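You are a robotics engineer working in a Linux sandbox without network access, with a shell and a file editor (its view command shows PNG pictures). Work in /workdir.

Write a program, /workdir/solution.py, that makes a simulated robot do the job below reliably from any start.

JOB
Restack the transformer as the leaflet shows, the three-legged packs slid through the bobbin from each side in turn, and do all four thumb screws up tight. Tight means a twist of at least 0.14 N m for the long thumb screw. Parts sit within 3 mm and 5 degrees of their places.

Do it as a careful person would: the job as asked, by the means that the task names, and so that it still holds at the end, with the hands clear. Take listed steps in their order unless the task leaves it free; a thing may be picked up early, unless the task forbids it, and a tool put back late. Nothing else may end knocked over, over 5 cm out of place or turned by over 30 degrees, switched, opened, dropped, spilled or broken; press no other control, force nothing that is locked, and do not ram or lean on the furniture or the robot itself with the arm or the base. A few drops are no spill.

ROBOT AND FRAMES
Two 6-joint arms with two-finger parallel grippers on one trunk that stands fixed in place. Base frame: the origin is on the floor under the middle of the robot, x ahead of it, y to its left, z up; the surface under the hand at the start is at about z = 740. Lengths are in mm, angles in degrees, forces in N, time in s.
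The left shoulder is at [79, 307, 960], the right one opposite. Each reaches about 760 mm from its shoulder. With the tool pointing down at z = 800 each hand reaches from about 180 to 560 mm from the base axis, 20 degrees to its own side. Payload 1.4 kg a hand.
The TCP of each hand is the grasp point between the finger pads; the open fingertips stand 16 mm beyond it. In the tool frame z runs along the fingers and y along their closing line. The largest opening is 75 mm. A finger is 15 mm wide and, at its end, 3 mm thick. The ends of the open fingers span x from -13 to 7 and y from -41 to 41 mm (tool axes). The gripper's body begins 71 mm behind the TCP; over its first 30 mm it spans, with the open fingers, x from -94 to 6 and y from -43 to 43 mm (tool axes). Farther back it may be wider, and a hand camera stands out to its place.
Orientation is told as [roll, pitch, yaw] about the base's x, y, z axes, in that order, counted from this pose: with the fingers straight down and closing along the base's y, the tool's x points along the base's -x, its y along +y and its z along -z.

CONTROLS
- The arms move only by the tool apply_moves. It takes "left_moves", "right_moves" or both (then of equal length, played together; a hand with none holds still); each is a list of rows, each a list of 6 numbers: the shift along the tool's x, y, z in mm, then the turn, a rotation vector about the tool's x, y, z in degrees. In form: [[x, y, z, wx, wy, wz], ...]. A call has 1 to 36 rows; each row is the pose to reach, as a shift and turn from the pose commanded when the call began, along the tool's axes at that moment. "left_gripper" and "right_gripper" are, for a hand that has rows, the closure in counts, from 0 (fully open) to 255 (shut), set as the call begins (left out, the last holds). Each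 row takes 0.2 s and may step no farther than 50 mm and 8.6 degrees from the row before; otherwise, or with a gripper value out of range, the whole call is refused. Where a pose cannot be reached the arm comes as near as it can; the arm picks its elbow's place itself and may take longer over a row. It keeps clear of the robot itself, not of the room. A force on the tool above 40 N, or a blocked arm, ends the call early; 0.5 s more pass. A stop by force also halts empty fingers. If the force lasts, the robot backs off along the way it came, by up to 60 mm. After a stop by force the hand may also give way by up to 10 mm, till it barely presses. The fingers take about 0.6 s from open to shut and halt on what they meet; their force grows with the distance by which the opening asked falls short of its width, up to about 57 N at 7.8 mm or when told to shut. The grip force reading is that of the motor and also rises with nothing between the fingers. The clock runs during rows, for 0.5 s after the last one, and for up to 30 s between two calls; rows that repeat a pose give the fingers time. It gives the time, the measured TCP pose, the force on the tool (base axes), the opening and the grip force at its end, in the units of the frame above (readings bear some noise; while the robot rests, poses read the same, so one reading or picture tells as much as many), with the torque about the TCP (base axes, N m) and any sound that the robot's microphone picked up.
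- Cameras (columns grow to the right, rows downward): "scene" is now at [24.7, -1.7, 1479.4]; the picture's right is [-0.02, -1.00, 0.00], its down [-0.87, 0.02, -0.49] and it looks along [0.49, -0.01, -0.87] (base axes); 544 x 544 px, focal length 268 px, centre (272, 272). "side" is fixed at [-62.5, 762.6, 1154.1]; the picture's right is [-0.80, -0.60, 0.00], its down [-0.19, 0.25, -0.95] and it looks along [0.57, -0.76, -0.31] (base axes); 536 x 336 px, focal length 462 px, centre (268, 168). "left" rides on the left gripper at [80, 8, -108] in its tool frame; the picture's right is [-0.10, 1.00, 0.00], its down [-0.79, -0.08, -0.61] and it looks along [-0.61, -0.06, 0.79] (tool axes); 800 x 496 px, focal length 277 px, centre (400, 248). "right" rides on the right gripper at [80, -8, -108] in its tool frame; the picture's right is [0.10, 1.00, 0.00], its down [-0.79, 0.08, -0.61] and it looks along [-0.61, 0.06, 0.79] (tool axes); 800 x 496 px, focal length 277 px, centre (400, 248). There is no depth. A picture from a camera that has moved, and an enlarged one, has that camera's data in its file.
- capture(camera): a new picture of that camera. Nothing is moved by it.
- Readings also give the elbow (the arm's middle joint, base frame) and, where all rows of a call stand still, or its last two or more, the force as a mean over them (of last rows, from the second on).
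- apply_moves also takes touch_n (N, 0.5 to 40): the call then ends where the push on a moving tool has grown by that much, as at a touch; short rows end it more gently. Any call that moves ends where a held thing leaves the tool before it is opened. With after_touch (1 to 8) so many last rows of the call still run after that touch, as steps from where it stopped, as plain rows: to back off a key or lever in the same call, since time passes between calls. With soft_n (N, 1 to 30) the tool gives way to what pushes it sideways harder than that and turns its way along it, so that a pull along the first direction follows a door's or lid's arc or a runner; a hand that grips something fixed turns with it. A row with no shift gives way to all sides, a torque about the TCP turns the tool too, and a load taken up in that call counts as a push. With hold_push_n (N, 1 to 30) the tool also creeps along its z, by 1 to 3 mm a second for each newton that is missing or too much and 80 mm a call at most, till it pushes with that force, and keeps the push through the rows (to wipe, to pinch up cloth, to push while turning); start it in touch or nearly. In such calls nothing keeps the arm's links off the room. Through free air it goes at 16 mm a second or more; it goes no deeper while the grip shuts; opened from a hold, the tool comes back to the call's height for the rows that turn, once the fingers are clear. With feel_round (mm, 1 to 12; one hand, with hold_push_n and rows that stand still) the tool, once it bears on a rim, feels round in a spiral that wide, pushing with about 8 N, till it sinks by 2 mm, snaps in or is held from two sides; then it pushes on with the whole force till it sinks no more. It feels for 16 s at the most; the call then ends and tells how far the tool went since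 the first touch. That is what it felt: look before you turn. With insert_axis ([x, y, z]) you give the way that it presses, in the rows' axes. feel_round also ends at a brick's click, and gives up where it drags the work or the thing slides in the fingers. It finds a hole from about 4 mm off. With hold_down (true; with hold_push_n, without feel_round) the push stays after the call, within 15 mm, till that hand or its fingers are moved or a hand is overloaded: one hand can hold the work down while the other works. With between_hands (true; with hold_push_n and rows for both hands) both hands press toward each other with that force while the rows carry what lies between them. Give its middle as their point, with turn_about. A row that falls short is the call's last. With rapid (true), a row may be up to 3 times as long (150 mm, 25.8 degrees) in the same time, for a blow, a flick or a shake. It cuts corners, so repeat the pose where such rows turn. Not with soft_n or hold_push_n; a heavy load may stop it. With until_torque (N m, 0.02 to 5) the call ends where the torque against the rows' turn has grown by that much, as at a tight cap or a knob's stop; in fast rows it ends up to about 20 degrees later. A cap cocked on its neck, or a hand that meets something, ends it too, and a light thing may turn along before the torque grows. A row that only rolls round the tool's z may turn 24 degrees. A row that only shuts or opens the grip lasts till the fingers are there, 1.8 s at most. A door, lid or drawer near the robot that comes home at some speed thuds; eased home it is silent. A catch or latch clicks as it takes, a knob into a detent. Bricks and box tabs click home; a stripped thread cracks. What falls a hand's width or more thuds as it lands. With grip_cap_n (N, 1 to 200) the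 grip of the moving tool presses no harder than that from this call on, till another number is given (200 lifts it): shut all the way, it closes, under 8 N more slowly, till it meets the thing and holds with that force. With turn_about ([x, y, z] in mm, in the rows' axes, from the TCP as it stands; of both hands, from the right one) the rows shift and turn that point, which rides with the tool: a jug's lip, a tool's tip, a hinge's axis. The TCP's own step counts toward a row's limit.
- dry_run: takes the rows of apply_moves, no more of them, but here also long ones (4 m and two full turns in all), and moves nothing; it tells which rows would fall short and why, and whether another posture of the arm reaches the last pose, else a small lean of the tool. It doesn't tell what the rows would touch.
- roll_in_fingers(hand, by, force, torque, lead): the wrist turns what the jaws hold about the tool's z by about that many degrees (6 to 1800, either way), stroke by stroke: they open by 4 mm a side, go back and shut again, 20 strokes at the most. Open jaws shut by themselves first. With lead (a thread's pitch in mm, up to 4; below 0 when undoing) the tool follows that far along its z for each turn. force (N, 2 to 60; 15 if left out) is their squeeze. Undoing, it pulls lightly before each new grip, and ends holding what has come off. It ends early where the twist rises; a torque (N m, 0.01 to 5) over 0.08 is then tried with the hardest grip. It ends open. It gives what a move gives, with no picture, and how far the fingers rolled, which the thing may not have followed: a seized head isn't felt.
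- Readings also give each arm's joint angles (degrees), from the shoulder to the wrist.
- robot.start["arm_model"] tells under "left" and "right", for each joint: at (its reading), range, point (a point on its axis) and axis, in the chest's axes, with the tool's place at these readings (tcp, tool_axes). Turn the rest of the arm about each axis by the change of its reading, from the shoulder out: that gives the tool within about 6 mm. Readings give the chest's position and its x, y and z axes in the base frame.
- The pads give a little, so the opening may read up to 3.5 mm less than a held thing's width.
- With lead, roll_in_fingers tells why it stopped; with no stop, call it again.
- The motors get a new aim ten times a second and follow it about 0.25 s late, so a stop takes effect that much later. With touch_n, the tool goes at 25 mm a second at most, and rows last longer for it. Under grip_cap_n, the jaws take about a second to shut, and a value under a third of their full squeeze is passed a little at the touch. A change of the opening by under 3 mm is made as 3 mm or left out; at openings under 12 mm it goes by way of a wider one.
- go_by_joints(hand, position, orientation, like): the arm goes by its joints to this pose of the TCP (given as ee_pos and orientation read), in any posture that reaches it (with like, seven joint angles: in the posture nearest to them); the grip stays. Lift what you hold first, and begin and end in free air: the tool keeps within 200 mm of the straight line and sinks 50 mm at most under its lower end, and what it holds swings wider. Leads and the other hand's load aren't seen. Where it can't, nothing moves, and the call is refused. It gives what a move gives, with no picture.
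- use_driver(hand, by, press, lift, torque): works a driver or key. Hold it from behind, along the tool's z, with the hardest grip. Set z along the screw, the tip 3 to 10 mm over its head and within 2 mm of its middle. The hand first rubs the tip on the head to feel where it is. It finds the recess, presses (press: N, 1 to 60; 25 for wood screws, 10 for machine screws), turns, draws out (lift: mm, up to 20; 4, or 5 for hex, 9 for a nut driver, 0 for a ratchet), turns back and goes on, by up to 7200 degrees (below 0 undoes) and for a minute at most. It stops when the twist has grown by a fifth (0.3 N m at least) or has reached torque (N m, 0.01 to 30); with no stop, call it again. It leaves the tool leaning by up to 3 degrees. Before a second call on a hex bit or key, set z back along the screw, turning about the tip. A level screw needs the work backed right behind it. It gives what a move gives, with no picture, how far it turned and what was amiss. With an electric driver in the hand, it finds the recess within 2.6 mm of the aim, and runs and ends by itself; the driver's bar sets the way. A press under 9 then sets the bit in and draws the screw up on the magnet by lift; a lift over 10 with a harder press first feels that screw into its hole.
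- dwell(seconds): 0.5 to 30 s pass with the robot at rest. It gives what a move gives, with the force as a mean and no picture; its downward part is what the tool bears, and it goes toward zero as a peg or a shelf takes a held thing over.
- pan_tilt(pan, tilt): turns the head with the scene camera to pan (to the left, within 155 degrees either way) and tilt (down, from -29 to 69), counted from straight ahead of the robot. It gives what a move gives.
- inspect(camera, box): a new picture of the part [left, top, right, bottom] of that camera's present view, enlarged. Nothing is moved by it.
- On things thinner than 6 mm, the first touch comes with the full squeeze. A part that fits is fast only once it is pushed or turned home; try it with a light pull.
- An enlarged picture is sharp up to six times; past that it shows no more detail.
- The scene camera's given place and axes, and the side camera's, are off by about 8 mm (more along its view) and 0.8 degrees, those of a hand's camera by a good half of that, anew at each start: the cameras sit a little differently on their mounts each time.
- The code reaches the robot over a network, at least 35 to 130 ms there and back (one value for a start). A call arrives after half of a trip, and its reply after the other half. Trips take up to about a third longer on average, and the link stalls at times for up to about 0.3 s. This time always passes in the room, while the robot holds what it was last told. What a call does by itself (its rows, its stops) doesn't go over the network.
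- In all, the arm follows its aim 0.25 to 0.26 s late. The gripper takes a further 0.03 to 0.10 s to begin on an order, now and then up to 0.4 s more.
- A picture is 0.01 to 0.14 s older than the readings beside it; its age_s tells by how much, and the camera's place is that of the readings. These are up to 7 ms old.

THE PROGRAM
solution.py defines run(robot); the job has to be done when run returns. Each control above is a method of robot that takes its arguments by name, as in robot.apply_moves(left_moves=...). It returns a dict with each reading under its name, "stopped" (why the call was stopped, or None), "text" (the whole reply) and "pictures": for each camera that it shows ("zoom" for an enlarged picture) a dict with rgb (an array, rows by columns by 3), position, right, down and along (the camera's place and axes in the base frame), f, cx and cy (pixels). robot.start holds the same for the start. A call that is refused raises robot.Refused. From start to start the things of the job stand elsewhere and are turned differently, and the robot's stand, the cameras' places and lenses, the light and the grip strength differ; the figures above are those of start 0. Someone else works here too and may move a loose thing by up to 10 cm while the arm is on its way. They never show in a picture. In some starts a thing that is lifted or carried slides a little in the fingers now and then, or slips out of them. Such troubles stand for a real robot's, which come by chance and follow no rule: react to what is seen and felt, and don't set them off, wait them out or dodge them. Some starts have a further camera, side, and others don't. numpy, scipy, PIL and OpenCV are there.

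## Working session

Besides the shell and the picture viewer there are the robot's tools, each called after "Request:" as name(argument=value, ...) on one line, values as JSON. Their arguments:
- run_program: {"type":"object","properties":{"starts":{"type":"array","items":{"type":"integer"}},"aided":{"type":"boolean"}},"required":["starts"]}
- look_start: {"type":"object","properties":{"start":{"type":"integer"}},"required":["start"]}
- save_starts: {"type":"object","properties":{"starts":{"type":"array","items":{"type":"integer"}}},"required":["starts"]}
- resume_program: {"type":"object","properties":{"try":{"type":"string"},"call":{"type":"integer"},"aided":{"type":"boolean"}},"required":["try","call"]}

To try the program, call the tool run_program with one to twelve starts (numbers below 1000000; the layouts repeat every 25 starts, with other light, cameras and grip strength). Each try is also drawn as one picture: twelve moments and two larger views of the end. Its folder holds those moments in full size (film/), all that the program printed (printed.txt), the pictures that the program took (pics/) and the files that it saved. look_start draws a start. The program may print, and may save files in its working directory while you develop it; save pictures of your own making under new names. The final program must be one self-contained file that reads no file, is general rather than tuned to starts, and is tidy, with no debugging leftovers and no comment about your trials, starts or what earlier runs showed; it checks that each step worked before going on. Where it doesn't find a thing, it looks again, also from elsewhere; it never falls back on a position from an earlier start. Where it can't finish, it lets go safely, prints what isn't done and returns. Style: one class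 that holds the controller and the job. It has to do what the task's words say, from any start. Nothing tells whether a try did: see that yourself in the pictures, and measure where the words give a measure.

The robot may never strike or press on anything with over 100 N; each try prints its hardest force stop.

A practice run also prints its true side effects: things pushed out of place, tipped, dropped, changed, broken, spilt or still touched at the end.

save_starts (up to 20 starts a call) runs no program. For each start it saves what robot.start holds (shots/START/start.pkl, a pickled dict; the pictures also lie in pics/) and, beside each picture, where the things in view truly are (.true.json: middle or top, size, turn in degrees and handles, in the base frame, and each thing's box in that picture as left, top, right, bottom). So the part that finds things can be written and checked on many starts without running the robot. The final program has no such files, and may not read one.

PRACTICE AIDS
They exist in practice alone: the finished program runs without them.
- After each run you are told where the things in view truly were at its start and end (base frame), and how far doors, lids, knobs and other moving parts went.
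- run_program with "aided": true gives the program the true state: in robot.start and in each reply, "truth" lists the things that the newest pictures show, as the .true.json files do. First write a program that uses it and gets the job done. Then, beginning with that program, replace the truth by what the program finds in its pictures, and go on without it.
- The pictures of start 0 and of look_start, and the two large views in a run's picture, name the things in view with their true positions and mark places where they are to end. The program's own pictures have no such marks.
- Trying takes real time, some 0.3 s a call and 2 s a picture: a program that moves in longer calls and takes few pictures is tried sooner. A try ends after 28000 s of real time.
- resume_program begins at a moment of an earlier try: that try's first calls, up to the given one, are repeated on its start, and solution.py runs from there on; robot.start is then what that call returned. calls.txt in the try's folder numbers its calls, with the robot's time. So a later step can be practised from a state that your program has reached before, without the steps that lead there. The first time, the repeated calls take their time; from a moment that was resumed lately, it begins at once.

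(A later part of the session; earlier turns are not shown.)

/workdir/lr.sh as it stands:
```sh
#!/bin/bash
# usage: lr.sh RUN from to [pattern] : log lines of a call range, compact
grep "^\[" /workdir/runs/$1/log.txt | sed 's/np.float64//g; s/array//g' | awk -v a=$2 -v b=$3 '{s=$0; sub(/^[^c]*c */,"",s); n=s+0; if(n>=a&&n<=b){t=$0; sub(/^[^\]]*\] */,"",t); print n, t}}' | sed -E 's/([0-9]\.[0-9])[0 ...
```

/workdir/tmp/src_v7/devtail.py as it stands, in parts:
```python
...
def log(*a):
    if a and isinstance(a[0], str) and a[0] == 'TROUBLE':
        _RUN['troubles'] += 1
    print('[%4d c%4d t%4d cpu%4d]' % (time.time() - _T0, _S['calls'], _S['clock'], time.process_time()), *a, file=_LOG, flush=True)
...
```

Request:
run_program(starts=[0,1,3,4,5,6,7,8,9,10,12,13], aided=true)

```text
start 0: the program ran to its end; ended at 1818 s after 1048 calls; force stops 0; side effects: none; picture: runs/035_start0/film.png
truly, at the start (base frame, mm): wound bobbin middle [403.0, 68.0, 779.0], turned -15.0 degrees; straight core pack middle [415.0, 285.0, 763.0], turned -90.0 degrees; three-legged core pack middle [415.0, -135.0, 763.0], turned -90.0 degrees; straight core pack middle [415.0, -225.0, 763.0], turned -90.0 degrees; three-legged core pack middle [415.0, 195.0, 763.0], turned 90.0 degrees; straight core pack middle [520.0, 285.0, 763.0], turned -90.0 degrees; three-legged core pack middle [520.0, -135.0, 763.0], turned -90.0 degrees; straight core pack middle [520.0, -225.0, 763.0], turned -90.0 degrees; three-legged core pack middle [520.0, 195.0, 763.0], turned 90.0 degrees; clamp bracket middle [506.0, -349.0, 759.0], turned -158.0 degrees; clamp bracket middle [526.0, 440.0, 754.0], turned 172.0 degrees; long thumb screw middle [669.0, -81.0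, 753.0], turned 0.0 degrees; long thumb screw middle [645.0, -159.0, 758.0], turned -40.0 degrees; long thumb screw middle [659.0, -13.0, 754.0], turned -26.0 degrees; long thumb screw middle [588.0, -223.0, 758.0], turned -163.0 degrees; transformer parts board middle [500.0, 30.0, 766.0], turned -90.0 degrees
truly, at the end (base frame, mm): wound bobbin middle [511.0, 30.0, 791.0], turned 89.0 degrees; straight core pack middle [511.0, 52.0, 778.0], turned -90.0 degrees; three-legged core pack middle [511.0, 25.0, 778.0], turned -90.0 degrees; straight core pack middle [511.0, 8.0, 786.0], turned -91.0 degrees; three-legged core pack middle [511.0, 35.0, 786.0], turned 89.0 degrees; straight core pack middle [511.0, 52.0, 794.0], turned -90.0 degrees; three-legged core pack middle [511.0, 24.0, 794.0], turned -90.0 degrees; straight core pack middle [511.0, 8.0, 802.0], turned -90.0 degrees; three-legged core pack middle [511.0, 36.0, 802.0], turned 90.0 degrees; clamp bracket middle [511.0, 5.0, 813.0], turned -90.0 degrees; clamp bracket middle [511.0, 55.0, 813.0], turned 90.0 degrees; long thumb screw middle [483.0, 52.0, 801.0], turned 29.0 degrees; long thumb screw middle [483.0, 8.0, 801.0], turned -151.0 degrees; long thumb screw middle [538.0, 8.0, 801.0], turned 23.0 degrees; long thumb screw middle [538.0, 52.0, 801.0], turned 68.0 degrees; khaki work shorts middle [478.0, -694.0, 775.0], its own corners (two of the hem, then the upper outer ends) [[465.0, -742.0, 741.0], [586.0, -734.0, 741.0], [595.0, -626.0, 744.0], [447.0, -602.0, 743.0]], the middle of its top edge [551.0, -673.0, 741.0], 17% lying open

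start 1: the program ran to its end; ended at 1603 s after 832 calls; force stops 1, the hardest at 55 N; side effects: none; picture: runs/035_start1/film.png
truly, at the start (base frame, mm): wound bobbin middle [261.0, 6.0, 779.0], turned 18.0 degrees; straight core pack middle [315.0, 185.0, 763.0], turned -90.0 degrees; three-legged core pack middle [315.0, -235.0, 763.0], turned -90.0 degrees; straight core pack middle [315.0, -325.0, 763.0], turned -90.0 degrees; three-legged core pack middle [315.0, 96.0, 763.0], turned 90.0 degrees; straight core pack middle [420.0, 185.0, 763.0], turned -90.0 degrees; three-legged core pack middle [420.0, -235.0, 763.0], turned -90.0 degrees; straight core pack middle [420.0, -325.0, 763.0], turned -90.0 degrees; three-legged core pack middle [420.0, 96.0, 763.0], turned 90.0 degrees; clamp bracket middle [252.0, -395.0, 759.0], turned -18.0 degrees; clamp bracket middle [435.0, 294.0, 759.0], turned 74.0 degrees; long thumb screw middle [429.0, -290.0, 758.0], turned -109.0 degrees; long thumb screw middle [595.0, -59.0, 746.0], turned 42.0 degrees; long thumb screw middle [312.0, -383.0, 758.0], turned -119.0 degrees; long thumb screw middle [496.0, -344.0, 758.0], turned -141.0 degrees; transformer foot middle [410.0, -70.0, 763.0], turned -90.0 degrees
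truly, at the end (base frame, mm): wound bobbin middle [410.0, -70.0, 791.0], turned 90.0 degrees; straight core pack middle [410.0, -48.0, 794.0], turned -90.0 degrees; three-legged core pack middle [410.0, -76.0, 794.0], turned -90.0 degrees; straight core pack middle [410.0, -93.0, 802.0], turned 91.0 degrees; three-legged core pack middle [410.0, -64.0, 802.0], turned 91.0 degrees; straight core pack middle [410.0, -48.0, 778.0], turned -90.0 degrees; three-legged core pack middle [410.0, -75.0, 778.0], turned -90.0 degrees; straight core pack middle [410.0, -92.0, 786.0], turned 90.0 degrees; three-legged core pack middle [410.0, -64.0, 786.0], turned 90.0 degrees; clamp bracket middle [410.0, -94.0, 813.0], turned -90.0 degrees; clamp bracket middle [410.0, -45.0, 813.0], turned 89.0 degrees; long thumb screw middle [438.0, -48.0, 806.0], turned 74.0 degrees; long thumb screw middle [595.0, -59.0, 746.0], turned 42.0 degrees; long thumb screw middle [438.0, -92.0, 806.0], turned -90.0 degrees; long thumb screw middle [383.0, -48.0, 806.0], turned -89.0 degrees; transformer foot middle [410.0, -70.0, 763.0], turned -90.0 degrees
solution.py", line 975, in follow
    return self.send(hand, angles, **options)
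           ~~~~~~~~~^^^^^^^^^^^^^^^^^^^^^^^^^
  File "solution.py", line 957, in send
    self.reply = self.robot.apply_moves(**{hand + "_moves": rows}, **options)
                 ~~~~~~~~~~~~~~~~~~~~~~^^^^^^^^^^^^^^^^^^^^^^^^^^^^^^^^^^^^^^
  File "solution.py", line 2284, in call
    raise Enough()
<run_path>.Enough

start 3: the program ran to its end; ended at 1767 s after 994 calls; force stops 0; side effects: none; picture: runs/035_start3/film.png
truly, at the start (base frame, mm): wound bobbin middle [405.0, 49.0, 779.0], turned -14.0 degrees; straight core pack middle [415.0, 285.0, 763.0], turned -90.0 degrees; three-legged core pack middle [415.0, -135.0, 763.0], turned -90.0 degrees; straight core pack middle [415.0, -225.0, 763.0], turned -90.0 degrees; three-legged core pack middle [415.0, 195.0, 763.0], turned 90.0 degrees; straight core pack middle [520.0, 285.0, 763.0], turned -90.0 degrees; three-legged core pack middle [520.0, -135.0, 763.0], turned -90.0 degrees; straight core pack middle [520.0, -225.0, 763.0], turned -90.0 degrees; three-legged core pack middle [520.0, 195.0, 763.0], turned 90.0 degrees; clamp bracket middle [498.0, -334.0, 759.0], turned 125.0 degrees; clamp bracket middle [416.0, 383.0, 759.0], turned 18.0 degrees; long thumb screw middle [655.0, -265.0, 754.0], turned -18.0 degrees; long thumb screw middle [556.0, -264.0, 758.0], turned 15.0 degrees; long thumb screw middle [626.0, 86.0, 758.0], turned 27.0 degrees; long thumb screw middle [510.0, -192.0, 758.0], turned -112.0 degrees; transformer parts board middle [500.0, 30.0, 766.0], turned -90.0 degrees
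truly, at the end (base frame, mm): wound bobbin middle [508.0, 29.0, 791.0], turned 88.0 degrees; straight core pack middle [509.0, 52.0, 778.0], turned -92.0 degrees; three-legged core pack middle [508.0, 24.0, 778.0], turned -92.0 degrees; straight core pack middle [508.0, 7.0, 786.0], turned -92.0 degrees; three-legged core pack middle [509.0, 35.0, 786.0], turned 88.0 degrees; straight core pack middle [509.0, 52.0, 794.0], turned -92.0 degrees; three-legged core pack middle [508.0, 24.0, 794.0], turned -92.0 degrees; straight core pack middle [507.0, 7.0, 802.0], turned -92.0 degrees; three-legged core pack middle [508.0, 35.0, 802.0], turned 88.0 degrees; clamp bracket middle [508.0, 5.0, 813.0], turned -93.0 degrees; clamp bracket middle [509.0, 54.0, 813.0], turned 88.0 degrees; long thumb screw middle [480.0, 9.0, 801.0], turned -81.0 degrees; long thumb screw middle [535.0, 7.0, 801.0], turned 116.0 degrees; long thumb screw middle [482.0, 53.0, 801.0], turned 139.0 degrees; long thumb screw middle [537.0, 51.0, 801.0], turned 151.0 degrees; khaki work shorts middle [478.0, -694.0, 775.0], its own corners (two of the hem, then the upper outer ends) [[465.0, -742.0, 741.0], [586.0, -734.0, 741.0], [595.0, -626.0, 744.0], [447.0, -602.0, 743.0]], the middle of its top edge [551.0, -673.0, 741.0], 17% lying open

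start 4: the program ran to its end; ended at 850 s after 572 calls; force stops 0; side effects: none; picture: runs/035_start4/film.png
truly, at the start (base frame, mm): wound bobbin middle [310.0, 20.0, 779.0], turned -50.0 degrees; straight core pack middle [315.0, 285.0, 763.0], turned -90.0 degrees; three-legged core pack middle [315.0, -135.0, 763.0], turned -90.0 degrees; straight core pack middle [315.0, -225.0, 763.0], turned -90.0 degrees; three-legged core pack middle [315.0, 196.0, 763.0], turned 90.0 degrees; straight core pack middle [420.0, 285.0, 763.0], turned -90.0 degrees; three-legged core pack middle [420.0, -135.0, 763.0], turned -90.0 degrees; straight core pack middle [420.0, -225.0, 763.0], turned -90.0 degrees; three-legged core pack middle [420.0, 196.0, 763.0], turned 90.0 degrees; clamp bracket middle [354.0, -379.0, 755.0], turned 156.0 degrees; clamp bracket middle [292.0, 403.0, 759.0], turned -78.0 degrees; long thumb screw middle [378.0, -262.0, 758.0], turned 7.0 degrees; long thumb screw middle [266.0, -286.0, 758.0], turned -179.0 degrees; long thumb screw middle [574.0, 40.0, 746.0], turned -11.0 degrees; long thumb screw middle [332.0, -257.0, 758.0], turned 119.0 degrees; transformer foot middle [410.0, 30.0, 763.0], turned -90.0 degrees
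truly, at the end (base frame, mm): wound bobbin middle [410.0, 30.0, 791.0], turned -90.0 degrees; straight core pack middle [410.0, 52.0, 794.0], turned 90.0 degrees; three-legged core pack middle [410.0, 25.0, 794.0], turned -90.0 degrees; straight core pack middle [410.0, 8.0, 802.0], turned 90.0 degrees; three-legged core pack middle [410.0, 36.0, 802.0], turned 90.0 degrees; straight core pack middle [410.0, 52.0, 778.0], turned 90.0 degrees; three-legged core pack middle [410.0, 25.0, 778.0], turned -90.0 degrees; straight core pack middle [410.0, 8.0, 786.0], turned -90.0 degrees; three-legged core pack middle [410.0, 36.0, 786.0], turned 90.0 degrees; clamp bracket middle [409.0, 54.0, 813.0], turned 90.0 degrees; clamp bracket middle [410.0, 6.0, 813.0], turned -91.0 degrees; long thumb screw middle [438.0, 8.0, 806.0], turned -134.0 degrees; long thumb screw middle [438.0, 52.0, 806.0], turned -134.0 degrees; long thumb screw middle [383.0, 8.0, 806.0], turned 91.0 degrees; long thumb screw middle [383.0, 52.0, 806.0], turned -75.0 degrees; transformer foot middle [410.0, 30.0, 763.0], turned -90.0 degrees
#D
    ~~~~^^^^^^^^^^^^^^^^^^^^^^^^^^^^^^^^^^^^^^^^^^^^
  File "solution.py", line 2309, in tell
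    t = [(x['centre'][2], x['yaw']) for x in truth if 'long' in x['name'] and np.linalg.norm(np.array(x['centre'][:2]) - _S['foot'][:2] - head[:2]) < 20]
                                                                                                                         ~~^^^^^^^^
KeyError: 'foot'

start 5: the program ran to its end; ended at 464 s after 309 calls; force stops 0; side effects: tf bracket0 is still touched; picture: runs/035_start5/film.png
truly, at the start (base frame, mm): wound bobbin middle [443.0, 238.0, 779.0], turned 180.0 degrees; straight core pack middle [315.0, 385.0, 763.0], turned -90.0 degrees; three-legged core pack middle [315.0, -35.0, 763.0], turned -90.0 degrees; straight core pack middle [315.0, -125.0, 763.0], turned -90.0 degrees; three-legged core pack middle [315.0, 295.0, 763.0], turned 90.0 degrees; straight core pack middle [420.0, 385.0, 763.0], turned -90.0 degrees; three-legged core pack middle [420.0, -35.0, 763.0], turned -90.0 degrees; straight core pack middle [420.0, -125.0, 763.0], turned -90.0 degrees; three-legged core pack middle [420.0, 295.0, 763.0], turned 90.0 degrees; clamp bracket middle [298.0, -245.0, 759.0], turned -165.0 degrees; clamp bracket middle [370.0, 554.0, 747.0], turned -56.0 degrees; long thumb screw middle [531.0, 243.0, 758.0], turned -20.0 degrees; long thumb screw middle [493.0, -196.0, 758.0], turned 136.0 degrees; long thumb screw middle [554.0, -50.0, 754.0], turned -97.0 degrees; long thumb screw middle [555.0, -198.0, 754.0], turned -43.0 degrees; transformer foot middle [410.0, 130.0, 763.0], turned -90.0 degrees
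truly, at the end (base frame, mm): wound bobbin middle [410.0, 130.0, 791.0], turned -90.0 degrees; straight core pack middle [411.0, 152.0, 794.0], turned 90.0 degrees; three-legged core pack middle [410.0, 124.0, 794.0], turned -90.0 degrees; straight core pack middle [410.0, 108.0, 802.0], turned -90.0 degrees; three-legged core pack middle [410.0, 136.0, 802.0], turned 90.0 degrees; straight core pack middle [410.0, 152.0, 778.0], turned 90.0 degrees; three-legged core pack middle [410.0, 124.0, 778.0], turned -90.0 degrees; straight core pack middle [410.0, 108.0, 786.0], turned -90.0 degrees; three-legged core pack middle [410.0, 135.0, 786.0], turned 90.0 degrees; clamp bracket middle [406.0, 159.0, 835.0], turned 91.0 degrees; clamp bracket middle [370.0, 554.0, 747.0], turned -56.0 degrees; long thumb screw middle [531.0, 244.0, 758.0], turned 40.0 degrees; long thumb screw middle [493.0, -196.0, 758.0], turned 136.0 degrees; long thumb screw middle [554.0, -50.0, 754.0], turned -110.0 degrees; long thumb screw middle [555.0, -198.0, 754.0], turned -40.0 degrees; transformer foot middle [410.0, 130.0, 763.0], turned -90.0 degrees
 opening), **options)
    ~~~~~~~~~^^^^^^^^^^^^^^^^^^^^^^^^^^^^^^^^^^^^^^^^^^^^^^^^^^^^^^^^^^^^^^^^^^^^^^^^^^^^^^^^^^^^^^^^^^
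  File "solution.py", line 957, in send
    self.reply = self.robot.apply_moves(**{hand + "_moves": rows}, **options)
                 ~~~~~~~~~~~~~~~~~~~~~~^^^^^^^^^^^^^^^^^^^^^^^^^^^^^^^^^^^^^^
  File "solution.py", line 2284, in call
    raise Enough()
<run_path>.Enough

start 6: the program ran to its end; ended at 576 s after 362 calls; force stops 0; side effects: none; picture: runs/035_start6/film.png
truly, at the start (base frame, mm): wound bobbin middle [318.0, 151.0, 779.0], turned 92.0 degrees; straight core pack middle [315.0, 335.0, 763.0], turned -90.0 degrees; three-legged core pack middle [315.0, -85.0, 763.0], turned -90.0 degrees; straight core pack middle [315.0, -175.0, 763.0], turned -90.0 degrees; three-legged core pack middle [315.0, 245.0, 763.0], turned 90.0 degrees; straight core pack middle [420.0, 335.0, 763.0], turned -90.0 degrees; three-legged core pack middle [420.0, -85.0, 763.0], turned -90.0 degrees; straight core pack middle [420.0, -175.0, 763.0], turned -90.0 degrees; three-legged core pack middle [420.0, 245.0, 763.0], turned 90.0 degrees; clamp bracket middle [478.0, -283.0, 759.0], turned -168.0 degrees; clamp bracket middle [447.0, 474.0, 758.0], turned 52.0 degrees; long thumb screw middle [566.0, 1.0, 753.0], turned -24.0 degrees; long thumb screw middle [488.0, -86.0, 758.0], turned 39.0 degrees; long thumb screw middle [222.0, -27.0, 746.0], turned 166.0 degrees; long thumb screw middle [293.0, -137.0, 758.0], turned -98.0 degrees; transformer foot middle [410.0, 80.0, 763.0], turned -90.0 degrees
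truly, at the end (base frame, mm): wound bobbin middle [410.0, 80.0, 791.0], turned 90.0 degrees; straight core pack middle [411.0, 101.0, 794.0], turned 90.0 degrees; three-legged core pack middle [410.0, 74.0, 794.0], turned -90.0 degrees; straight core pack middle [410.0, 58.0, 786.0], turned -90.0 degrees; three-legged core pack middle [315.0, 246.0, 763.0], turned 90.0 degrees; straight core pack middle [409.0, 102.0, 778.0], turned 90.0 degrees; three-legged core pack middle [410.0, 74.0, 778.0], turned -90.0 degrees; straight core pack middle [420.0, -175.0, 763.0], turned -90.0 degrees; three-legged core pack middle [410.0, 86.0, 786.0], turned 90.0 degrees; clamp bracket middle [478.0, -283.0, 759.0], turned -168.0 degrees; clamp bracket middle [447.0, 474.0, 758.0], turned 53.0 degrees; long thumb screw middle [566.0, 1.0, 753.0], turned -24.0 degrees; long thumb screw middle [488.0, -86.0, 758.0], turned 39.0 degrees; long thumb screw middle [222.0, -27.0, 746.0], turned 166.0 degrees; long thumb screw middle [293.0, -137.0, 758.0], turned -98.0 degrees; transformer parts board middle [400.0, 80.0, 766.0], turned -90.0 degrees
solution.py", line 975, in follow
    return self.send(hand, angles, **options)
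           ~~~~~~~~~^^^^^^^^^^^^^^^^^^^^^^^^^
  File "solution.py", line 957, in send
    self.reply = self.robot.apply_moves(**{hand + "_moves": rows}, **options)
                 ~~~~~~~~~~~~~~~~~~~~~~^^^^^^^^^^^^^^^^^^^^^^^^^^^^^^^^^^^^^^
  File "solution.py", line 2284, in call
    raise Enough()
<run_path>.Enough

start 7: the program ran to its end; ended at 2144 s after 1168 calls; force stops 0; side effects: none; picture: runs/035_start7/film.png
truly, at the start (base frame, mm): wound bobbin middle [545.0, 184.0, 779.0], turned -85.0 degrees; straight core pack middle [415.0, 335.0, 763.0], turned -90.0 degrees; three-legged core pack middle [415.0, -85.0, 763.0], turned -90.0 degrees; straight core pack middle [415.0, -175.0, 763.0], turned -90.0 degrees; three-legged core pack middle [415.0, 245.0, 763.0], turned 90.0 degrees; straight core pack middle [520.0, 335.0, 763.0], turned -90.0 degrees; three-legged core pack middle [520.0, -85.0, 763.0], turned -90.0 degrees; straight core pack middle [520.0, -175.0, 763.0], turned -90.0 degrees; three-legged core pack middle [520.0, 245.0, 763.0], turned 90.0 degrees; clamp bracket middle [564.0, -322.0, 756.0], turned 153.0 degrees; clamp bracket middle [548.0, 464.0, 759.0], turned 39.0 degrees; long thumb screw middle [666.0, -23.0, 752.0], turned 35.0 degrees; long thumb screw middle [612.0, 90.0, 758.0], turned 86.0 degrees; long thumb screw middle [456.0, -207.0, 758.0], turned 9.0 degrees; long thumb screw middle [362.0, -229.0, 758.0], turned 178.0 degrees; transformer parts board middle [500.0, 80.0, 766.0], turned -90.0 degrees
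truly, at the end (base frame, mm): wound bobbin middle [510.0, 80.0, 791.0], turned -90.0 degrees; straight core pack middle [510.0, 102.0, 778.0], turned 90.0 degrees; three-legged core pack middle [510.0, 75.0, 794.0], turned -90.0 degrees; straight core pack middle [510.0, 58.0, 786.0], turned -90.0 degrees; three-legged core pack middle [510.0, 75.0, 778.0], turned -90.0 degrees; straight core pack middle [510.0, 102.0, 794.0], turned 90.0 degrees; three-legged core pack middle [510.0, 85.0, 802.0], turned 90.0 degrees; straight core pack middle [510.0, 57.0, 802.0], turned -90.0 degrees; three-legged core pack middle [510.0, 86.0, 786.0], turned 90.0 degrees; clamp bracket middle [511.0, 104.0, 813.0], turned 90.0 degrees; clamp bracket middle [510.0, 55.0, 813.0], turned -90.0 degrees; long thumb screw middle [483.0, 58.0, 801.0], turned 78.0 degrees; long thumb screw middle [483.0, 102.0, 801.0], turned 102.0 degrees; long thumb screw middle [538.0, 102.0, 801.0], turned 133.0 degrees; long thumb screw middle [538.0, 58.0, 801.0], turned 149.0 degrees; khaki work shorts middle [478.0, -644.0, 775.0], its own corners (two of the hem, then the upper outer ends) [[465.0, -692.0, 741.0], [586.0, -684.0, 741.0], [595.0, -576.0, 744.0], [447.0, -552.0, 743.0]], the middle of its top edge [551.0, -623.0, 741.0], 17% lying open

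start 8: the program ran to its end; ended at 775 s after 501 calls; force stops 0; side effects: none; picture: runs/035_start8/film.png
truly, at the start (base frame, mm): wound bobbin middle [492.0, 157.0, 779.0], turned -8.0 degrees; straight core pack middle [315.0, 285.0, 763.0], turned -90.0 degrees; three-legged core pack middle [315.0, -135.0, 763.0], turned -90.0 degrees; straight core pack middle [315.0, -225.0, 763.0], turned -90.0 degrees; three-legged core pack middle [315.0, 195.0, 763.0], turned 90.0 degrees; straight core pack middle [420.0, 285.0, 763.0], turned -90.0 degrees; three-legged core pack middle [420.0, -135.0, 763.0], turned -90.0 degrees; straight core pack middle [420.0, -225.0, 763.0], turned -90.0 degrees; three-legged core pack middle [420.0, 195.0, 763.0], turned 90.0 degrees; clamp bracket middle [455.0, -380.0, 747.0], turned 81.0 degrees; clamp bracket middle [388.0, 393.0, 759.0], turned 154.0 degrees; long thumb screw middle [543.0, 26.0, 763.0], turned -36.0 degrees; long thumb screw middle [556.0, -268.0, 754.0], turned -114.0 degrees; long thumb screw middle [494.0, -170.0, 758.0], turned 140.0 degrees; transformer parts board middle [400.0, 30.0, 766.0], turned -90.0 degrees; transformer foot middle [410.0, 30.0, 763.0], turned -90.0 degrees
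truly, at the end (base frame, mm): wound bobbin middle [410.0, 30.0, 791.0], turned 90.0 degrees; straight core pack middle [410.0, 52.0, 778.0], turned -90.0 degrees; three-legged core pack middle [410.0, 24.0, 794.0], turned -90.0 degrees; straight core pack middle [410.0, 52.0, 794.0], turned -90.0 degrees; three-legged core pack middle [410.0, 36.0, 802.0], turned 90.0 degrees; straight core pack middle [409.0, 7.0, 802.0], turned -90.0 degrees; three-legged core pack middle [409.0, 25.0, 778.0], turned -90.0 degrees; straight core pack middle [410.0, 8.0, 786.0], turned -90.0 degrees; three-legged core pack middle [410.0, 35.0, 786.0], turned 90.0 degrees; clamp bracket middle [455.0, -380.0, 747.0], turned 81.0 degrees; clamp bracket middle [408.0, 54.0, 813.0], turned 91.0 degrees; long thumb screw middle [543.0, 26.0, 763.0], turned -32.0 degrees; long thumb screw middle [557.0, -267.0, 753.0], turned -115.0 degrees; long thumb screw middle [494.0, -170.0, 758.0], turned 140.0 degrees; khaki work shorts middle [378.0, -694.0, 775.0], its own corners (two of the hem, then the upper outer ends) [[365.0, -742.0, 741.0], [486.0, -734.0, 741.0], [495.0, -626.0, 744.0], [347.0, -602.0, 743.0]], the middle of its top edge [451.0, -673.0, 741.0], 17% lying open; towel middle [423.0, 750.0, 760.0], its own corners [[353.0, 792.0, 741.0], [311.0, 698.0, 756.0], [568.0, 709.0, 741.0], [519.0, 838.0, 741.0]], 28% lying open
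solution.py", line 975, in follow
    return self.send(hand, angles, **options)
           ~~~~~~~~~^^^^^^^^^^^^^^^^^^^^^^^^^
  File "solution.py", line 957, in send
    self.reply = self.robot.apply_moves(**{hand + "_moves": rows}, **options)
                 ~~~~~~~~~~~~~~~~~~~~~~^^^^^^^^^^^^^^^^^^^^^^^^^^^^^^^^^^^^^^
  File "solution.py", line 2284, in call
    raise Enough()
<run_path>.Enough

start 9: the program ran to its end; ended at 1887 s after 1060 calls; force stops 0; side effects: none; picture: runs/035_start9/film.png
truly, at the start (base frame, mm): wound bobbin middle [308.0, 133.0, 779.0], turned -60.0 degrees; straight core pack middle [315.0, 385.0, 763.0], turned -90.0 degrees; three-legged core pack middle [315.0, -35.0, 763.0], turned -90.0 degrees; straight core pack middle [315.0, -125.0, 763.0], turned -90.0 degrees; three-legged core pack middle [315.0, 295.0, 763.0], turned 90.0 degrees; straight core pack middle [420.0, 385.0, 763.0], turned -90.0 degrees; three-legged core pack middle [420.0, -35.0, 763.0], turned -90.0 degrees; straight core pack middle [420.0, -125.0, 763.0], turned -90.0 degrees; three-legged core pack middle [420.0, 295.0, 763.0], turned 90.0 degrees; clamp bracket middle [508.0, -256.0, 759.0], turned 135.0 degrees; clamp bracket middle [348.0, 496.0, 759.0], turned -30.0 degrees; long thumb screw middle [389.0, -198.0, 758.0], turned -74.0 degrees; long thumb screw middle [274.0, -95.0, 758.0], turned -75.0 degrees; transformer foot middle [410.0, 130.0, 763.0], turned -90.0 degrees; transformer parts board middle [400.0, 130.0, 766.0], turned -90.0 degrees
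truly, at the end (base frame, mm): wound bobbin middle [410.0, 130.0, 791.0], turned -90.0 degrees; straight core pack middle [410.0, 152.0, 794.0], turned 90.0 degrees; three-legged core pack middle [410.0, 124.0, 794.0], turned -90.0 degrees; straight core pack middle [410.0, 108.0, 802.0], turned -90.0 degrees; three-legged core pack middle [410.0, 135.0, 802.0], turned 90.0 degrees; straight core pack middle [410.0, 152.0, 778.0], turned 90.0 degrees; three-legged core pack middle [410.0, 125.0, 778.0], turned -90.0 degrees; straight core pack middle [410.0, 108.0, 786.0], turned -90.0 degrees; three-legged core pack middle [410.0, 136.0, 786.0], turned 90.0 degrees; clamp bracket middle [410.0, 155.0, 813.0], turned 90.0 degrees; clamp bracket middle [410.0, 105.0, 813.0], turned -90.0 degrees; long thumb screw middle [437.0, 108.0, 801.0], turned 104.0 degrees; long thumb screw middle [383.0, 152.0, 801.0], turned 170.0 degrees; long thumb screw middle [438.0, 152.0, 801.0], turned 159.0 degrees; long thumb screw middle [382.0, 108.0, 801.0], turned -131.0 degrees; khaki work shorts middle [378.0, -594.0, 775.0], its own corners (two of the hem, then the upper outer ends) [[365.0, -642.0, 741.0], [486.0, -634.0, 741.0], [495.0, -526.0, 744.0], [347.0, -502.0, 743.0]], the middle of its top edge [451.0, -573.0, 741.0], 17% lying open

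start 10: the program ran to its end; ended at 657 s after 424 calls; force stops 0; side effects: none; picture: runs/035_start10/film.png
truly, at the start (base frame, mm): wound bobbin middle [507.0, -50.0, 779.0], turned -167.0 degrees; straight core pack middle [315.0, 185.0, 763.0], turned -90.0 degrees; three-legged core pack middle [315.0, -235.0, 763.0], turned -90.0 degrees; straight core pack middle [315.0, -325.0, 763.0], turned -90.0 degrees; three-legged core pack middle [315.0, 95.0, 763.0], turned 90.0 degrees; straight core pack middle [420.0, 185.0, 763.0], turned -90.0 degrees; three-legged core pack middle [420.0, -235.0, 763.0], turned -90.0 degrees; straight core pack middle [420.0, -325.0, 763.0], turned -90.0 degrees; three-legged core pack middle [420.0, 95.0, 763.0], turned 90.0 degrees; clamp bracket middle [410.0, -427.0, 759.0], turned 100.0 degrees; clamp bracket middle [310.0, 349.0, 747.0], turned -82.0 degrees; long thumb screw middle [564.0, 5.0, 753.0], turned -28.0 degrees; long thumb screw middle [527.0, -384.0, 758.0], turned 99.0 degrees; long thumb screw middle [499.0, -287.0, 761.0], turned 56.0 degrees; long thumb screw middle [490.0, -262.0, 758.0], turned 18.0 degrees; transformer parts board middle [400.0, -70.0, 766.0], turned -90.0 degrees
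truly, at the end (base frame, mm): wound bobbin middle [410.0, -70.0, 791.0], turned -90.0 degrees; straight core pack middle [409.0, -48.0, 794.0], turned -90.0 degrees; three-legged core pack middle [410.0, -75.0, 794.0], turned -90.0 degrees; straight core pack middle [410.0, -92.0, 802.0], turned 90.0 degrees; three-legged core pack middle [410.0, -64.0, 802.0], turned 90.0 degrees; straight core pack middle [409.0, -48.0, 778.0], turned -90.0 degrees; three-legged core pack middle [410.0, -75.0, 778.0], turned -90.0 degrees; straight core pack middle [409.0, -92.0, 786.0], turned 90.0 degrees; three-legged core pack middle [410.0, -64.0, 786.0], turned 90.0 degrees; clamp bracket middle [410.0, -47.0, 813.0], turned 90.0 degrees; clamp bracket middle [310.0, 349.0, 747.0], turned -82.0 degrees; long thumb screw middle [564.0, 5.0, 753.0], turned -59.0 degrees; long thumb screw middle [527.0, -384.0, 758.0], turned 99.0 degrees; long thumb screw middle [499.0, -287.0, 761.0], turned 59.0 degrees; long thumb screw middle [489.0, -262.0, 758.0], turned 18.0 degrees; towel middle [423.0, 650.0, 760.0], its own corners [[353.0, 692.0, 741.0], [311.0, 598.0, 756.0], [568.0, 609.0, 741.0], [519.0, 738.0, 741.0]], 28% lying open
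solution.py", line 975, in follow
    return self.send(hand, angles, **options)
           ~~~~~~~~~^^^^^^^^^^^^^^^^^^^^^^^^^
  File "solution.py", line 957, in send
    self.reply = self.robot.apply_moves(**{hand + "_moves": rows}, **options)
                 ~~~~~~~~~~~~~~~~~~~~~~^^^^^^^^^^^^^^^^^^^^^^^^^^^^^^^^^^^^^^
  File "solution.py", line 2284, in call
    raise Enough()
<run_path>.Enough

start 12: the program ran to its end; ended at 1745 s after 923 calls; force stops 0; side effects: none; picture: runs/035_start12/film.png
truly, at the start (base frame, mm): wound bobbin middle [282.0, 132.0, 779.0], turned -5.0 degrees; straight core pack middle [315.0, 285.0, 763.0], turned -90.0 degrees; three-legged core pack middle [315.0, -135.0, 763.0], turned -90.0 degrees; straight core pack middle [315.0, -225.0, 763.0], turned -90.0 degrees; three-legged core pack middle [315.0, 195.0, 763.0], turned 90.0 degrees; straight core pack middle [420.0, 285.0, 763.0], turned -90.0 degrees; three-legged core pack middle [420.0, -135.0, 763.0], turned -90.0 degrees; straight core pack middle [420.0, -225.0, 763.0], turned -90.0 degrees; three-legged core pack middle [420.0, 195.0, 763.0], turned 90.0 degrees; clamp bracket middle [540.0, -345.0, 759.0], turned -72.0 degrees; clamp bracket middle [368.0, 322.0, 759.0], turned -89.0 degrees; long thumb screw middle [327.0, -194.0, 758.0], turned -150.0 degrees; long thumb screw middle [480.0, -278.0, 758.0], turned 58.0 degrees; long thumb screw middle [549.0, -288.0, 755.0], turned 16.0 degrees; long thumb screw middle [590.0, 2.0, 746.0], turned -24.0 degrees; transformer parts board middle [400.0, 30.0, 766.0], turned -90.0 degrees
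truly, at the end (base frame, mm): wound bobbin middle [410.0, 30.0, 791.0], turned 91.0 degrees; straight core pack middle [410.0, 52.0, 794.0], turned 91.0 degrees; three-legged core pack middle [409.0, 24.0, 794.0], turned -89.0 degrees; straight core pack middle [436.0, -19.0, 802.0], turned 177.0 degrees; three-legged core pack middle [410.0, 36.0, 802.0], turned 91.0 degrees; straight core pack middle [410.0, 52.0, 778.0], turned -90.0 degrees; three-legged core pack middle [410.0, 24.0, 778.0], turned -90.0 degrees; straight core pack middle [410.0, 8.0, 786.0], turned -90.0 degrees; three-legged core pack middle [410.0, 36.0, 786.0], turned 90.0 degrees; clamp bracket middle [415.0, -8.0, 813.0], turned -59.0 degrees; clamp bracket middle [410.0, 54.0, 813.0], turned 90.0 degrees; long thumb screw middle [437.0, 52.0, 801.0], turned 162.0 degrees; long thumb screw middle [437.0, 8.0, 801.0], turned 174.0 degrees; long thumb screw middle [382.0, 52.0, 801.0], turned 38.0 degrees; long thumb screw middle [382.0, 8.0, 801.0], turned -176.0 degrees; khaki work shorts middle [378.0, -694.0, 775.0], its own corners (two of the hem, then the upper outer ends) [[365.0, -742.0, 741.0], [486.0, -734.0, 741.0], [495.0, -626.0, 744.0], [347.0, -602.0, 743.0]], the middle of its top edge [451.0, -673.0, 741.0], 17% lying open

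start 13: the program ran to its end; ended at 747 s after 456 calls; force stops 0; side effects: none; picture: runs/035_start13/film.png
truly, at the start (base frame, mm): wound bobbin middle [407.0, 172.0, 779.0], turned -5.0 degrees; straight core pack middle [415.0, 335.0, 763.0], turned -90.0 degrees; three-legged core pack middle [415.0, -85.0, 763.0], turned -90.0 degrees; straight core pack middle [415.0, -175.0, 763.0], turned -90.0 degrees; three-legged core pack middle [415.0, 245.0, 763.0], turned 90.0 degrees; straight core pack middle [520.0, 335.0, 763.0], turned -90.0 degrees; three-legged core pack middle [520.0, -85.0, 763.0], turned -90.0 degrees; straight core pack middle [520.0, -175.0, 763.0], turned -90.0 degrees; three-legged core pack middle [520.0, 245.0, 763.0], turned 90.0 degrees; clamp bracket middle [590.0, -334.0, 747.0], turned 95.0 degrees; clamp bracket middle [443.0, 393.0, 759.0], turned -2.0 degrees; long thumb screw middle [579.0, -142.0, 758.0], turned -5.0 degrees; long thumb screw middle [443.0, -136.0, 758.0], turned -117.0 degrees; long thumb screw middle [667.0, -44.0, 758.0], turned 19.0 degrees; transformer foot middle [510.0, 80.0, 763.0], turned -90.0 degrees; transformer parts board middle [500.0, 80.0, 766.0], turned -90.0 degrees
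truly, at the end (base frame, mm): wound bobbin middle [510.0, 80.0, 791.0], turned 90.0 degrees; straight core pack middle [510.0, 102.0, 778.0], turned 90.0 degrees; three-legged core pack middle [511.0, 75.0, 794.0], turned -90.0 degrees; straight core pack middle [511.0, 102.0, 794.0], turned -90.0 degrees; three-legged core pack middle [510.0, 75.0, 778.0], turned -90.0 degrees; straight core pack middle [511.0, 58.0, 786.0], turned 90.0 degrees; three-legged core pack middle [510.0, 85.0, 802.0], turned 91.0 degrees; straight core pack middle [510.0, 58.0, 802.0], turned -90.0 degrees; three-legged core pack middle [511.0, 85.0, 786.0], turned 90.0 degrees; clamp bracket middle [590.0, -334.0, 747.0], turned 95.0 degrees; clamp bracket middle [510.0, 104.0, 813.0], turned 90.0 degrees; long thumb screw middle [579.0, -142.0, 758.0], turned -5.0 degrees; long thumb screw middle [443.0, -136.0, 758.0], turned -117.0 degrees; long thumb screw middle [667.0, -42.0, 757.0], turned 76.0 degrees; khaki work shorts middle [478.0, -644.0, 775.0], its own corners (two of the hem, then the upper outer ends) [[465.0, -692.0, 741.0], [586.0, -684.0, 741.0], [595.0, -576.0, 744.0], [447.0, -552.0, 743.0]], the middle of its top edge [551.0, -623.0, 741.0], 17% lying open; transformer parts board middle [500.0, 80.0, 766.0], turned -90.0 degrees
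solution.py", line 975, in follow
    return self.send(hand, angles, **options)
           ~~~~~~~~~^^^^^^^^^^^^^^^^^^^^^^^^^
  File "solution.py", line 957, in send
    self.reply = self.robot.apply_moves(**{hand + "_moves": rows}, **options)
                 ~~~~~~~~~~~~~~~~~~~~~~^^^^^^^^^^^^^^^^^^^^^^^^^^^^^^^^^^^^^^
  File "solution.py", line 2284, in call
    raise Enough()
<run_path>.Enough
```

```bash
cd /workdir; cat > tr.sh <<'EOF'
#!/bin/bash
# usage: tr.sh BATCH starts... : troubles and ends
b=$1; shift
for s in "$@"; do grep -E "TROUBLE|END|Error|STOP|SOUND|REFUSED" runs/${b}_start$s/log.txt | sed "s/ cpu *[0-9]*//; s/\['.*//; s/\[\]//; s/  */ /g; s/^/$s /" | cut -c1-${W:-120} | uniq -f 6 -c | sed 's/^ *//' | head -${N:-10}; done
EOF
chmod +x tr.sh; ./tr.sh 035 0 1 3 4 5 6 7 8 9 10 12 13
```

```text
1 0 [4672 c1048 t1818] END 26
1 1 [1846 c 484 t 802] STOP stopped in row 3 (right hand): the force on the tool passed its limit at 55 N (the readings ar
1 1 [1846 c 484 t 802] TROUBLE the right arm was stopped: stopped in row 3 (right hand): the force on the tool passed its 
1 1 [2004 c 507 t 856] TROUBLE the screw doesn't show in the fingers 
7 1 [2347 c 594 t1025] TROUBLE a thumb screw is nowhere to be seen 
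1 3 [4456 c 994 t1767] END 26
1 4 KeyError: 'foot'
9 5 [1050 c 301 t 455] TROUBLE a pose is out of the right arm's reach 
1 6 [ 921 c 266 t 394] TROUBLE no hand can take a straight pack 
1 6 [ 971 c 278 t 415] TROUBLE no hand can take a straight pack 
7 6 [1017 c 290 t 437] TROUBLE no hand can take a straight pack 
2 7 [1426 c 377 t 587] TROUBLE no hand can take a bracket 
1 7 [1996 c 477 t 756] TROUBLE a bracket doesn't come to its place 
1 7 [3692 c 826 t1390] STOP stopped in row 15 (left hand): the held thing left the tool; the commanded pose is now the mea
1 7 [3692 c 826 t1390] TROUBLE the left arm was stopped: stopped in row 15 (left hand): the held thing left the tool; the 
1 7 [5244 c1168 t2143] END 26
1 8 [ 319 c 112 t 170] TROUBLE a straight pack doesn't come to its place 
8 8 [1463 c 431 t 627] TROUBLE no hand can take a bracket 
1 9 [1367 c 379 t 558] TROUBLE a bracket doesn't come to its place 
1 9 [3720 c 805 t1386] TROUBLE a screw doesn't get tight 
1 9 [4736 c1060 t1887] END 26
9 10 [1136 c 328 t 499] TROUBLE no hand can take a bracket 
1 12 [2165 c 550 t 878] TROUBLE a screw's head doesn't show in its place 
1 12 [4275 c 923 t1744] END 26
1 13 [ 812 c 216 t 328] TROUBLE a straight pack doesn't come to its place 
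8 13 [1631 c 407 t 614] TROUBLE no hand can take a bracket 
```

View /workdir/runs/035_start12/film.png

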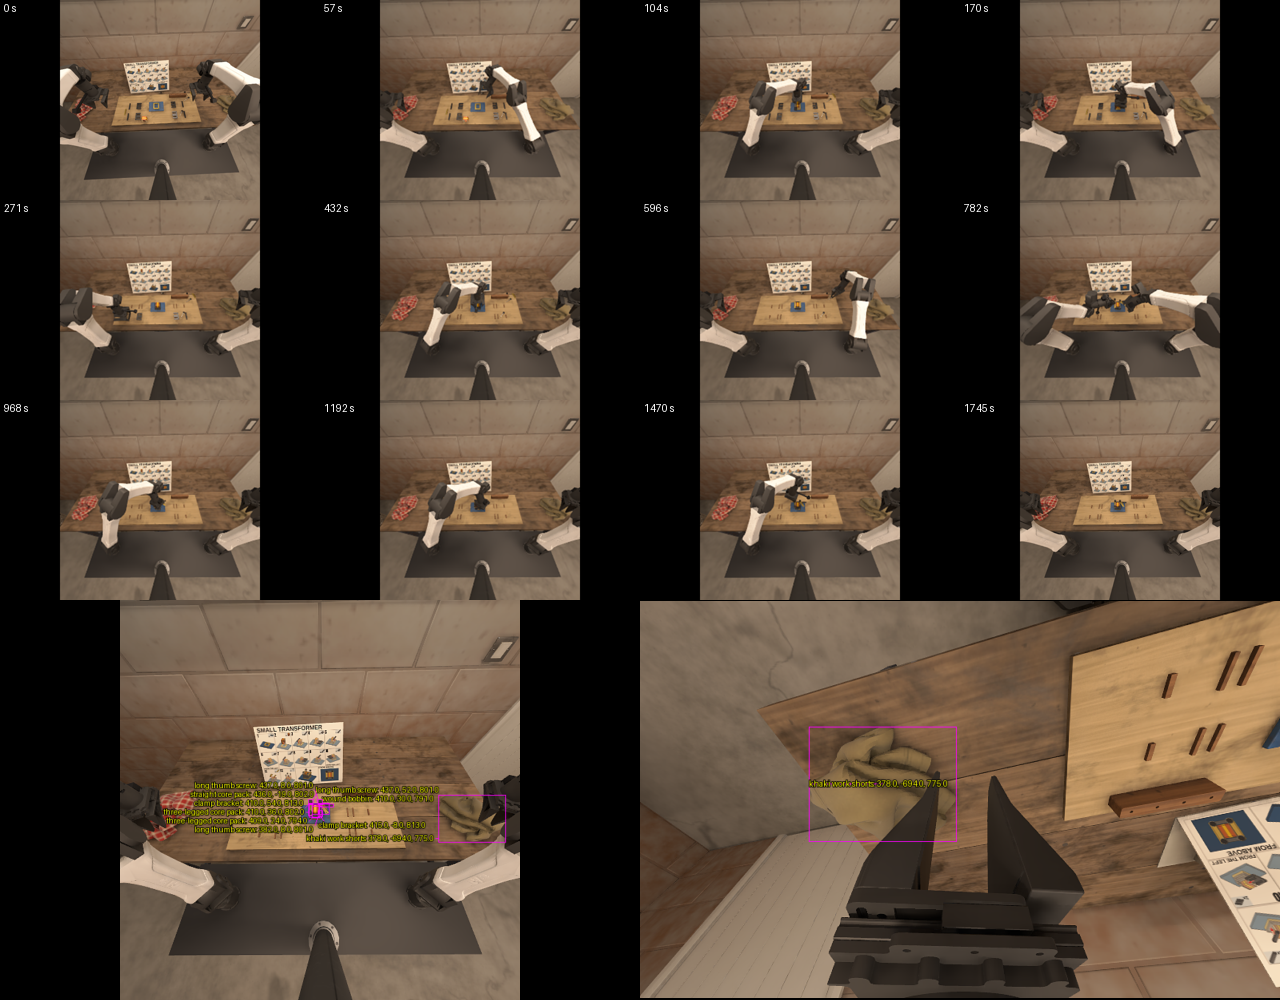

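```bash
cd /workdir && W=150 ./lr.sh 035_start12 395 552 | grep -v "work \|scene \|circle" | head -90
```

```text
396 screw 0.6 202 [26.3 -20.7 46.1 ] [0.0 0.5] centre [26.6 -20.7 79.1 ] ['long 26 -21 79 y-135 t0']
396 grip [-0.7 1.3 0.5 -0.2 0.0 0.5]
396 placed bracket 0.5 288 [1.1 0.7 0. ]
396 at [-0.5 1.0 7.6 0.0 0.5 -0.1] [1.1 1.0 7.6 ] []
396 at [-0.5 1.0 7.6 0.0 0.5 -0.1] [1.1 1.0 7.6 ] []
401 screw 0.5 202 [27.4 -22.3 38.8] [-0.0 -0.8] centre [27.0 -22.3 71.8] ['long 27 -22 72 y-135 t1']
401 grip [-0.5 0.0 -0.6 0.3 -0.2 -0.7]
401 placed bracket 0.5 291 [0.9 0.5 -0.3]
401 at [-0.7 -0.3 0.3 -0.0 -0.8 0.1 ] [0.1 0.3 0.3] []
402 at [0.3 -0.3 0.8 0.0 -0.1 -0.1] [0.5 0.2 0.8] []
403 lower (0.7, 0) 17.1 15.9 [28.3 -21.8 31.9]
405 screw 0.5 176 [27.9 -22.1 31.4] [0.4 0.3] centre [28.1 -22.4 64.4] ['long 28 -22 65 y-135 t0']
405 grip [0.5 -0.3 0.0 -0.1 0.3 0.4 ]
406 lower (2.2, 0) 15.5 11.0 [25.4 -23.9 26.9]
407 lower (2.2, 0) 11.0 7.8 [25.3 -22.5 23.8 ]
408 lower (2.2, 0) 7.8 5.6 [26.6 -22.2 21.6 ]
409 lower (2.2, 0) 5.6 3.0 [26.6 -23.1 18.9]
411 placed bracket 0.4 283 [-1.0 -0.4 -0.3]
415 screw 0.5 90 [29.2 -22.8 -1.8] [-0.4 -1.4] centre [28.3 -22.5 31.1] ['long 27 -22 31 y130 t0']
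415 CHECKPOINT p15
415 options [(2.8), (11.1)]
415 STEP thumb screw right 2.8 [-60.8 -239.6 -11.5 23.7 78.9 -28.1] [6. 39. 107. 44. 79. 39.] [36. 30. 126. -43. 66. -10.]
419 board 0.4 501 [-1.7 -0.3 -0.8 0.3 0.0 0.0]
419 refit thumb screw 0.8 127 [-2.1 1.9 0.2 1.6 2.0 -7.3]
421 board 0.6 508 [-0.3 0.5 0.1 0.0 0.0 0.0]
421 refit thumb screw 0.8 138 [-0.1 0.1 -0.0 1.1 1.3 0.1]
422 at pick [-0.4 0.4 -0.5 -0.0 0.0 -0.0]
423 gripped 16.3 53.9
425 grip 0.6 116 [0.2 -0.2 -3.0 -0.0 -4.5 0.1]
426 post left [-13. 202. 194.] [-4. 49. 68. 66. 143. -4.]
429 screw 0.5 211 [24.6 22.6 62.3] [-0.8 1.0] centre [25.2 23.1 95.3] ['long 25 23 95 y-90 t2']
429 grip [-2.8 0.3 1.6 0.1 0.5 -0.2]
429 placed bracket 0.6 299 [-1.2 -0.6 2.1]
429 at [-0.5 1.8 23.8 -0.8 1.0 -0.5] [1.6 1.2 23.8] []
429 at [-0.5 1.8 23.8 -0.8 1.0 -0.5] [1.6 1.2 23.8] []
432 screw 0.5 191 [25.1 19.5 44.3] [-0.3 0.4] centre [25.4 19.7 77.3] ['long 25 20 78 y-90 t1']
432 grip [0.1 -1.2 -0.4 0.0 0.0 -0.1 ]
432 placed bracket 0.5 298 [-1.1 -0.6 2.1]
432 at [-0.6 -1.8 5.8 -0.3 0.4 -0.0] [1.1 2.1 5.8] []
432 at [-0.6 -1.8 5.8 -0.3 0.4 -0.0] [1.1 2.1 5.8] []
435 screw 0.5 188 [26.7 21.6 38.5] [0.0 -0.1 ] centre [26.7 21.5 71.5] ['long 26 22 72 y-90 t0']
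435 grip [-0.1 -0.6 -0.1 0.0 -0.2 -0.1]
435 placed bracket 0.5 298 [-1.0 -0.6 2.3]
435 at [0.3 -0.1 0.0 0.0 -0.1 0.1] [0.4 0.1 0.0] []
436 at [-0.1 -0.2 -0.0 0. 0.0 -0.0] [0.2 0.2 0.0] []
437 lower (0.7, 0) 16.2 14.5 [27.7 22.3 30.5]
438 lower (0.7, 0) 14.5 12.9 [28.2 22.5 28.9]
440 screw 0.5 179 [26.7 23.2 29.5 ] [0.2 -0.6] centre [26.3 23.1 62.4] ['long 26 23 62 y-90 t0']
440 grip [-0.6 1.8 0.1 0.0 0.0 -0.1]
441 lower (2.2, 0) 13.5 12.5 [26.3 22.5 28.5]
443 screw 0.5 177 [26.5 23.1 28.7] [0.6 -0.6] centre [26.1 22.7 61.7] ['long 26 23 61 y-89 t0']
443 grip [-0.3 0.0 0.3 0.0 -0.1 -0.1]
444 lower (1.5, 1.4) 12.8 10.5 [26.9 23.3 26.5 ]
445 lower (1.5, 1.4) 10.5 8.2 [26.4 23.2 24.2]
446 lower (1.5, 1.4) 8.2 7.4 [26.3 23.5 23.4]
448 placed bracket 0.5 289 [-1.4 -0.7 2.4]
452 screw 0.5 179 [27.0 22.9 22.1] [-0.3 -0.7] centre [26.5 23.1 55.1] ['long 26 23 55 y-92 t0']
452 CHECKPOINT p16
452 options [(12.1)]
452 options [(12.1), (5.8), (7.8)]
452 ASIDE thumb screw right 4.8 [164.4 -311.9 -23.8 -1.2 110.2 1.3] [1. 57. 70. 34. 88. -0.] [56. 29. 134. -32. 85. -4.]
456 board 0.4 284 [-0.1 -1.3 0.4 -0.0 -0.0 0.1]
456 refit thumb screw 0.4 141 [1.4 0.4 0.0 -0.2 0.3 5.4 ]
458 found thumb screw 0.6 [167.1 -311.6 -24.4 -12.5 97.3 10.8] 1 -1 1
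458 options [(12.1)]
458 options [(12.1), (7.8), (5.3)]
458 ASIDE thumb screw right 4.3 [167.1 -311.6 -24.4 -12.5 97.3 10.8] [1. 58. 68. 35. 84. -13.] [56. 31. 121. -8. 86. -4.]
461 board 0.5 290 [1.0 0.6 1.2 -0.3 -0.1 -0.1]
461 refit thumb screw 0.6 142 [-0.2 -0.0 -0.5 -1.5 5.9 0.3]
463 board 0.5 287 [-2.2 0.2 -1.8 -0.0 0.0 0.0]
463 refit thumb screw 0.6 142 [0.0 0.2 -1.0 -0.0 0.1 0.2 ]
464 at pick [-0.3 -0.5 0.6 -0.4 -0.1 -0.1]
465 gripped 16.4 54.0
467 grip 0.5 118 [-1.3 -0. 0.1 0.2 -4.9 0.3]
469 grip 0.5 117 [0.1 -0.0 0.0 0.0 0.1 0.0]
474 options [(12.1), (2.1)]
474 STEP thumb screw left 2.1 [-110.4 31.5 -11.6 -33.4 80.2 61.2] [-35. 29. 121. 29. 96. -95.] [-19. 24. 147. -57. 144. 21.]
478 board 0.5 471 [1.2 0.3 -0.5 0.0 0.1 0.3]
478 refit thumb screw 0.7 138 [-0.2 -0.5 -0. -2.6 1.4 0.3]
480 board 0.5 444 [0.1 0.6 -0.0 0.0 0.0 -0.0]
480 refit thumb screw 0.7 133 [-0.0 -0.0 0.1 -1.0 0.5 -0.0]
482 at pick [0.2 -0.0 -0.4 -0.0 0.1 0.0]
483 gripped 16.1 53.6
485 grip 0.6 121 [3.0 0.0 0.1 -0.2 -0.8 0.7]
486 post right [13. -170. 194.] [33. 4. 124. 21. 56. -98.]
489 screw 0.5 210 [-31. 20.1 60.4 ] [-2.4 -1.5] centre [-31.8 21.5 93.3] ['long -31 21 94 y135 t2']
489 grip [0.8 -2.9 -0.7 -0.0 -2.9 0.3]
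489 placed bracket 0.4 213 [-1.8 0.2 2.4 ]
489 at [-3.4 1.0 21.8 -2.4 -1.5 -0.0] [2.3 1.5 21.9 ] []
489 at [-3.4 1.0 21.8 -2.4 -1.5 -0.0] [2.3 1.5 21.9 ] []
```

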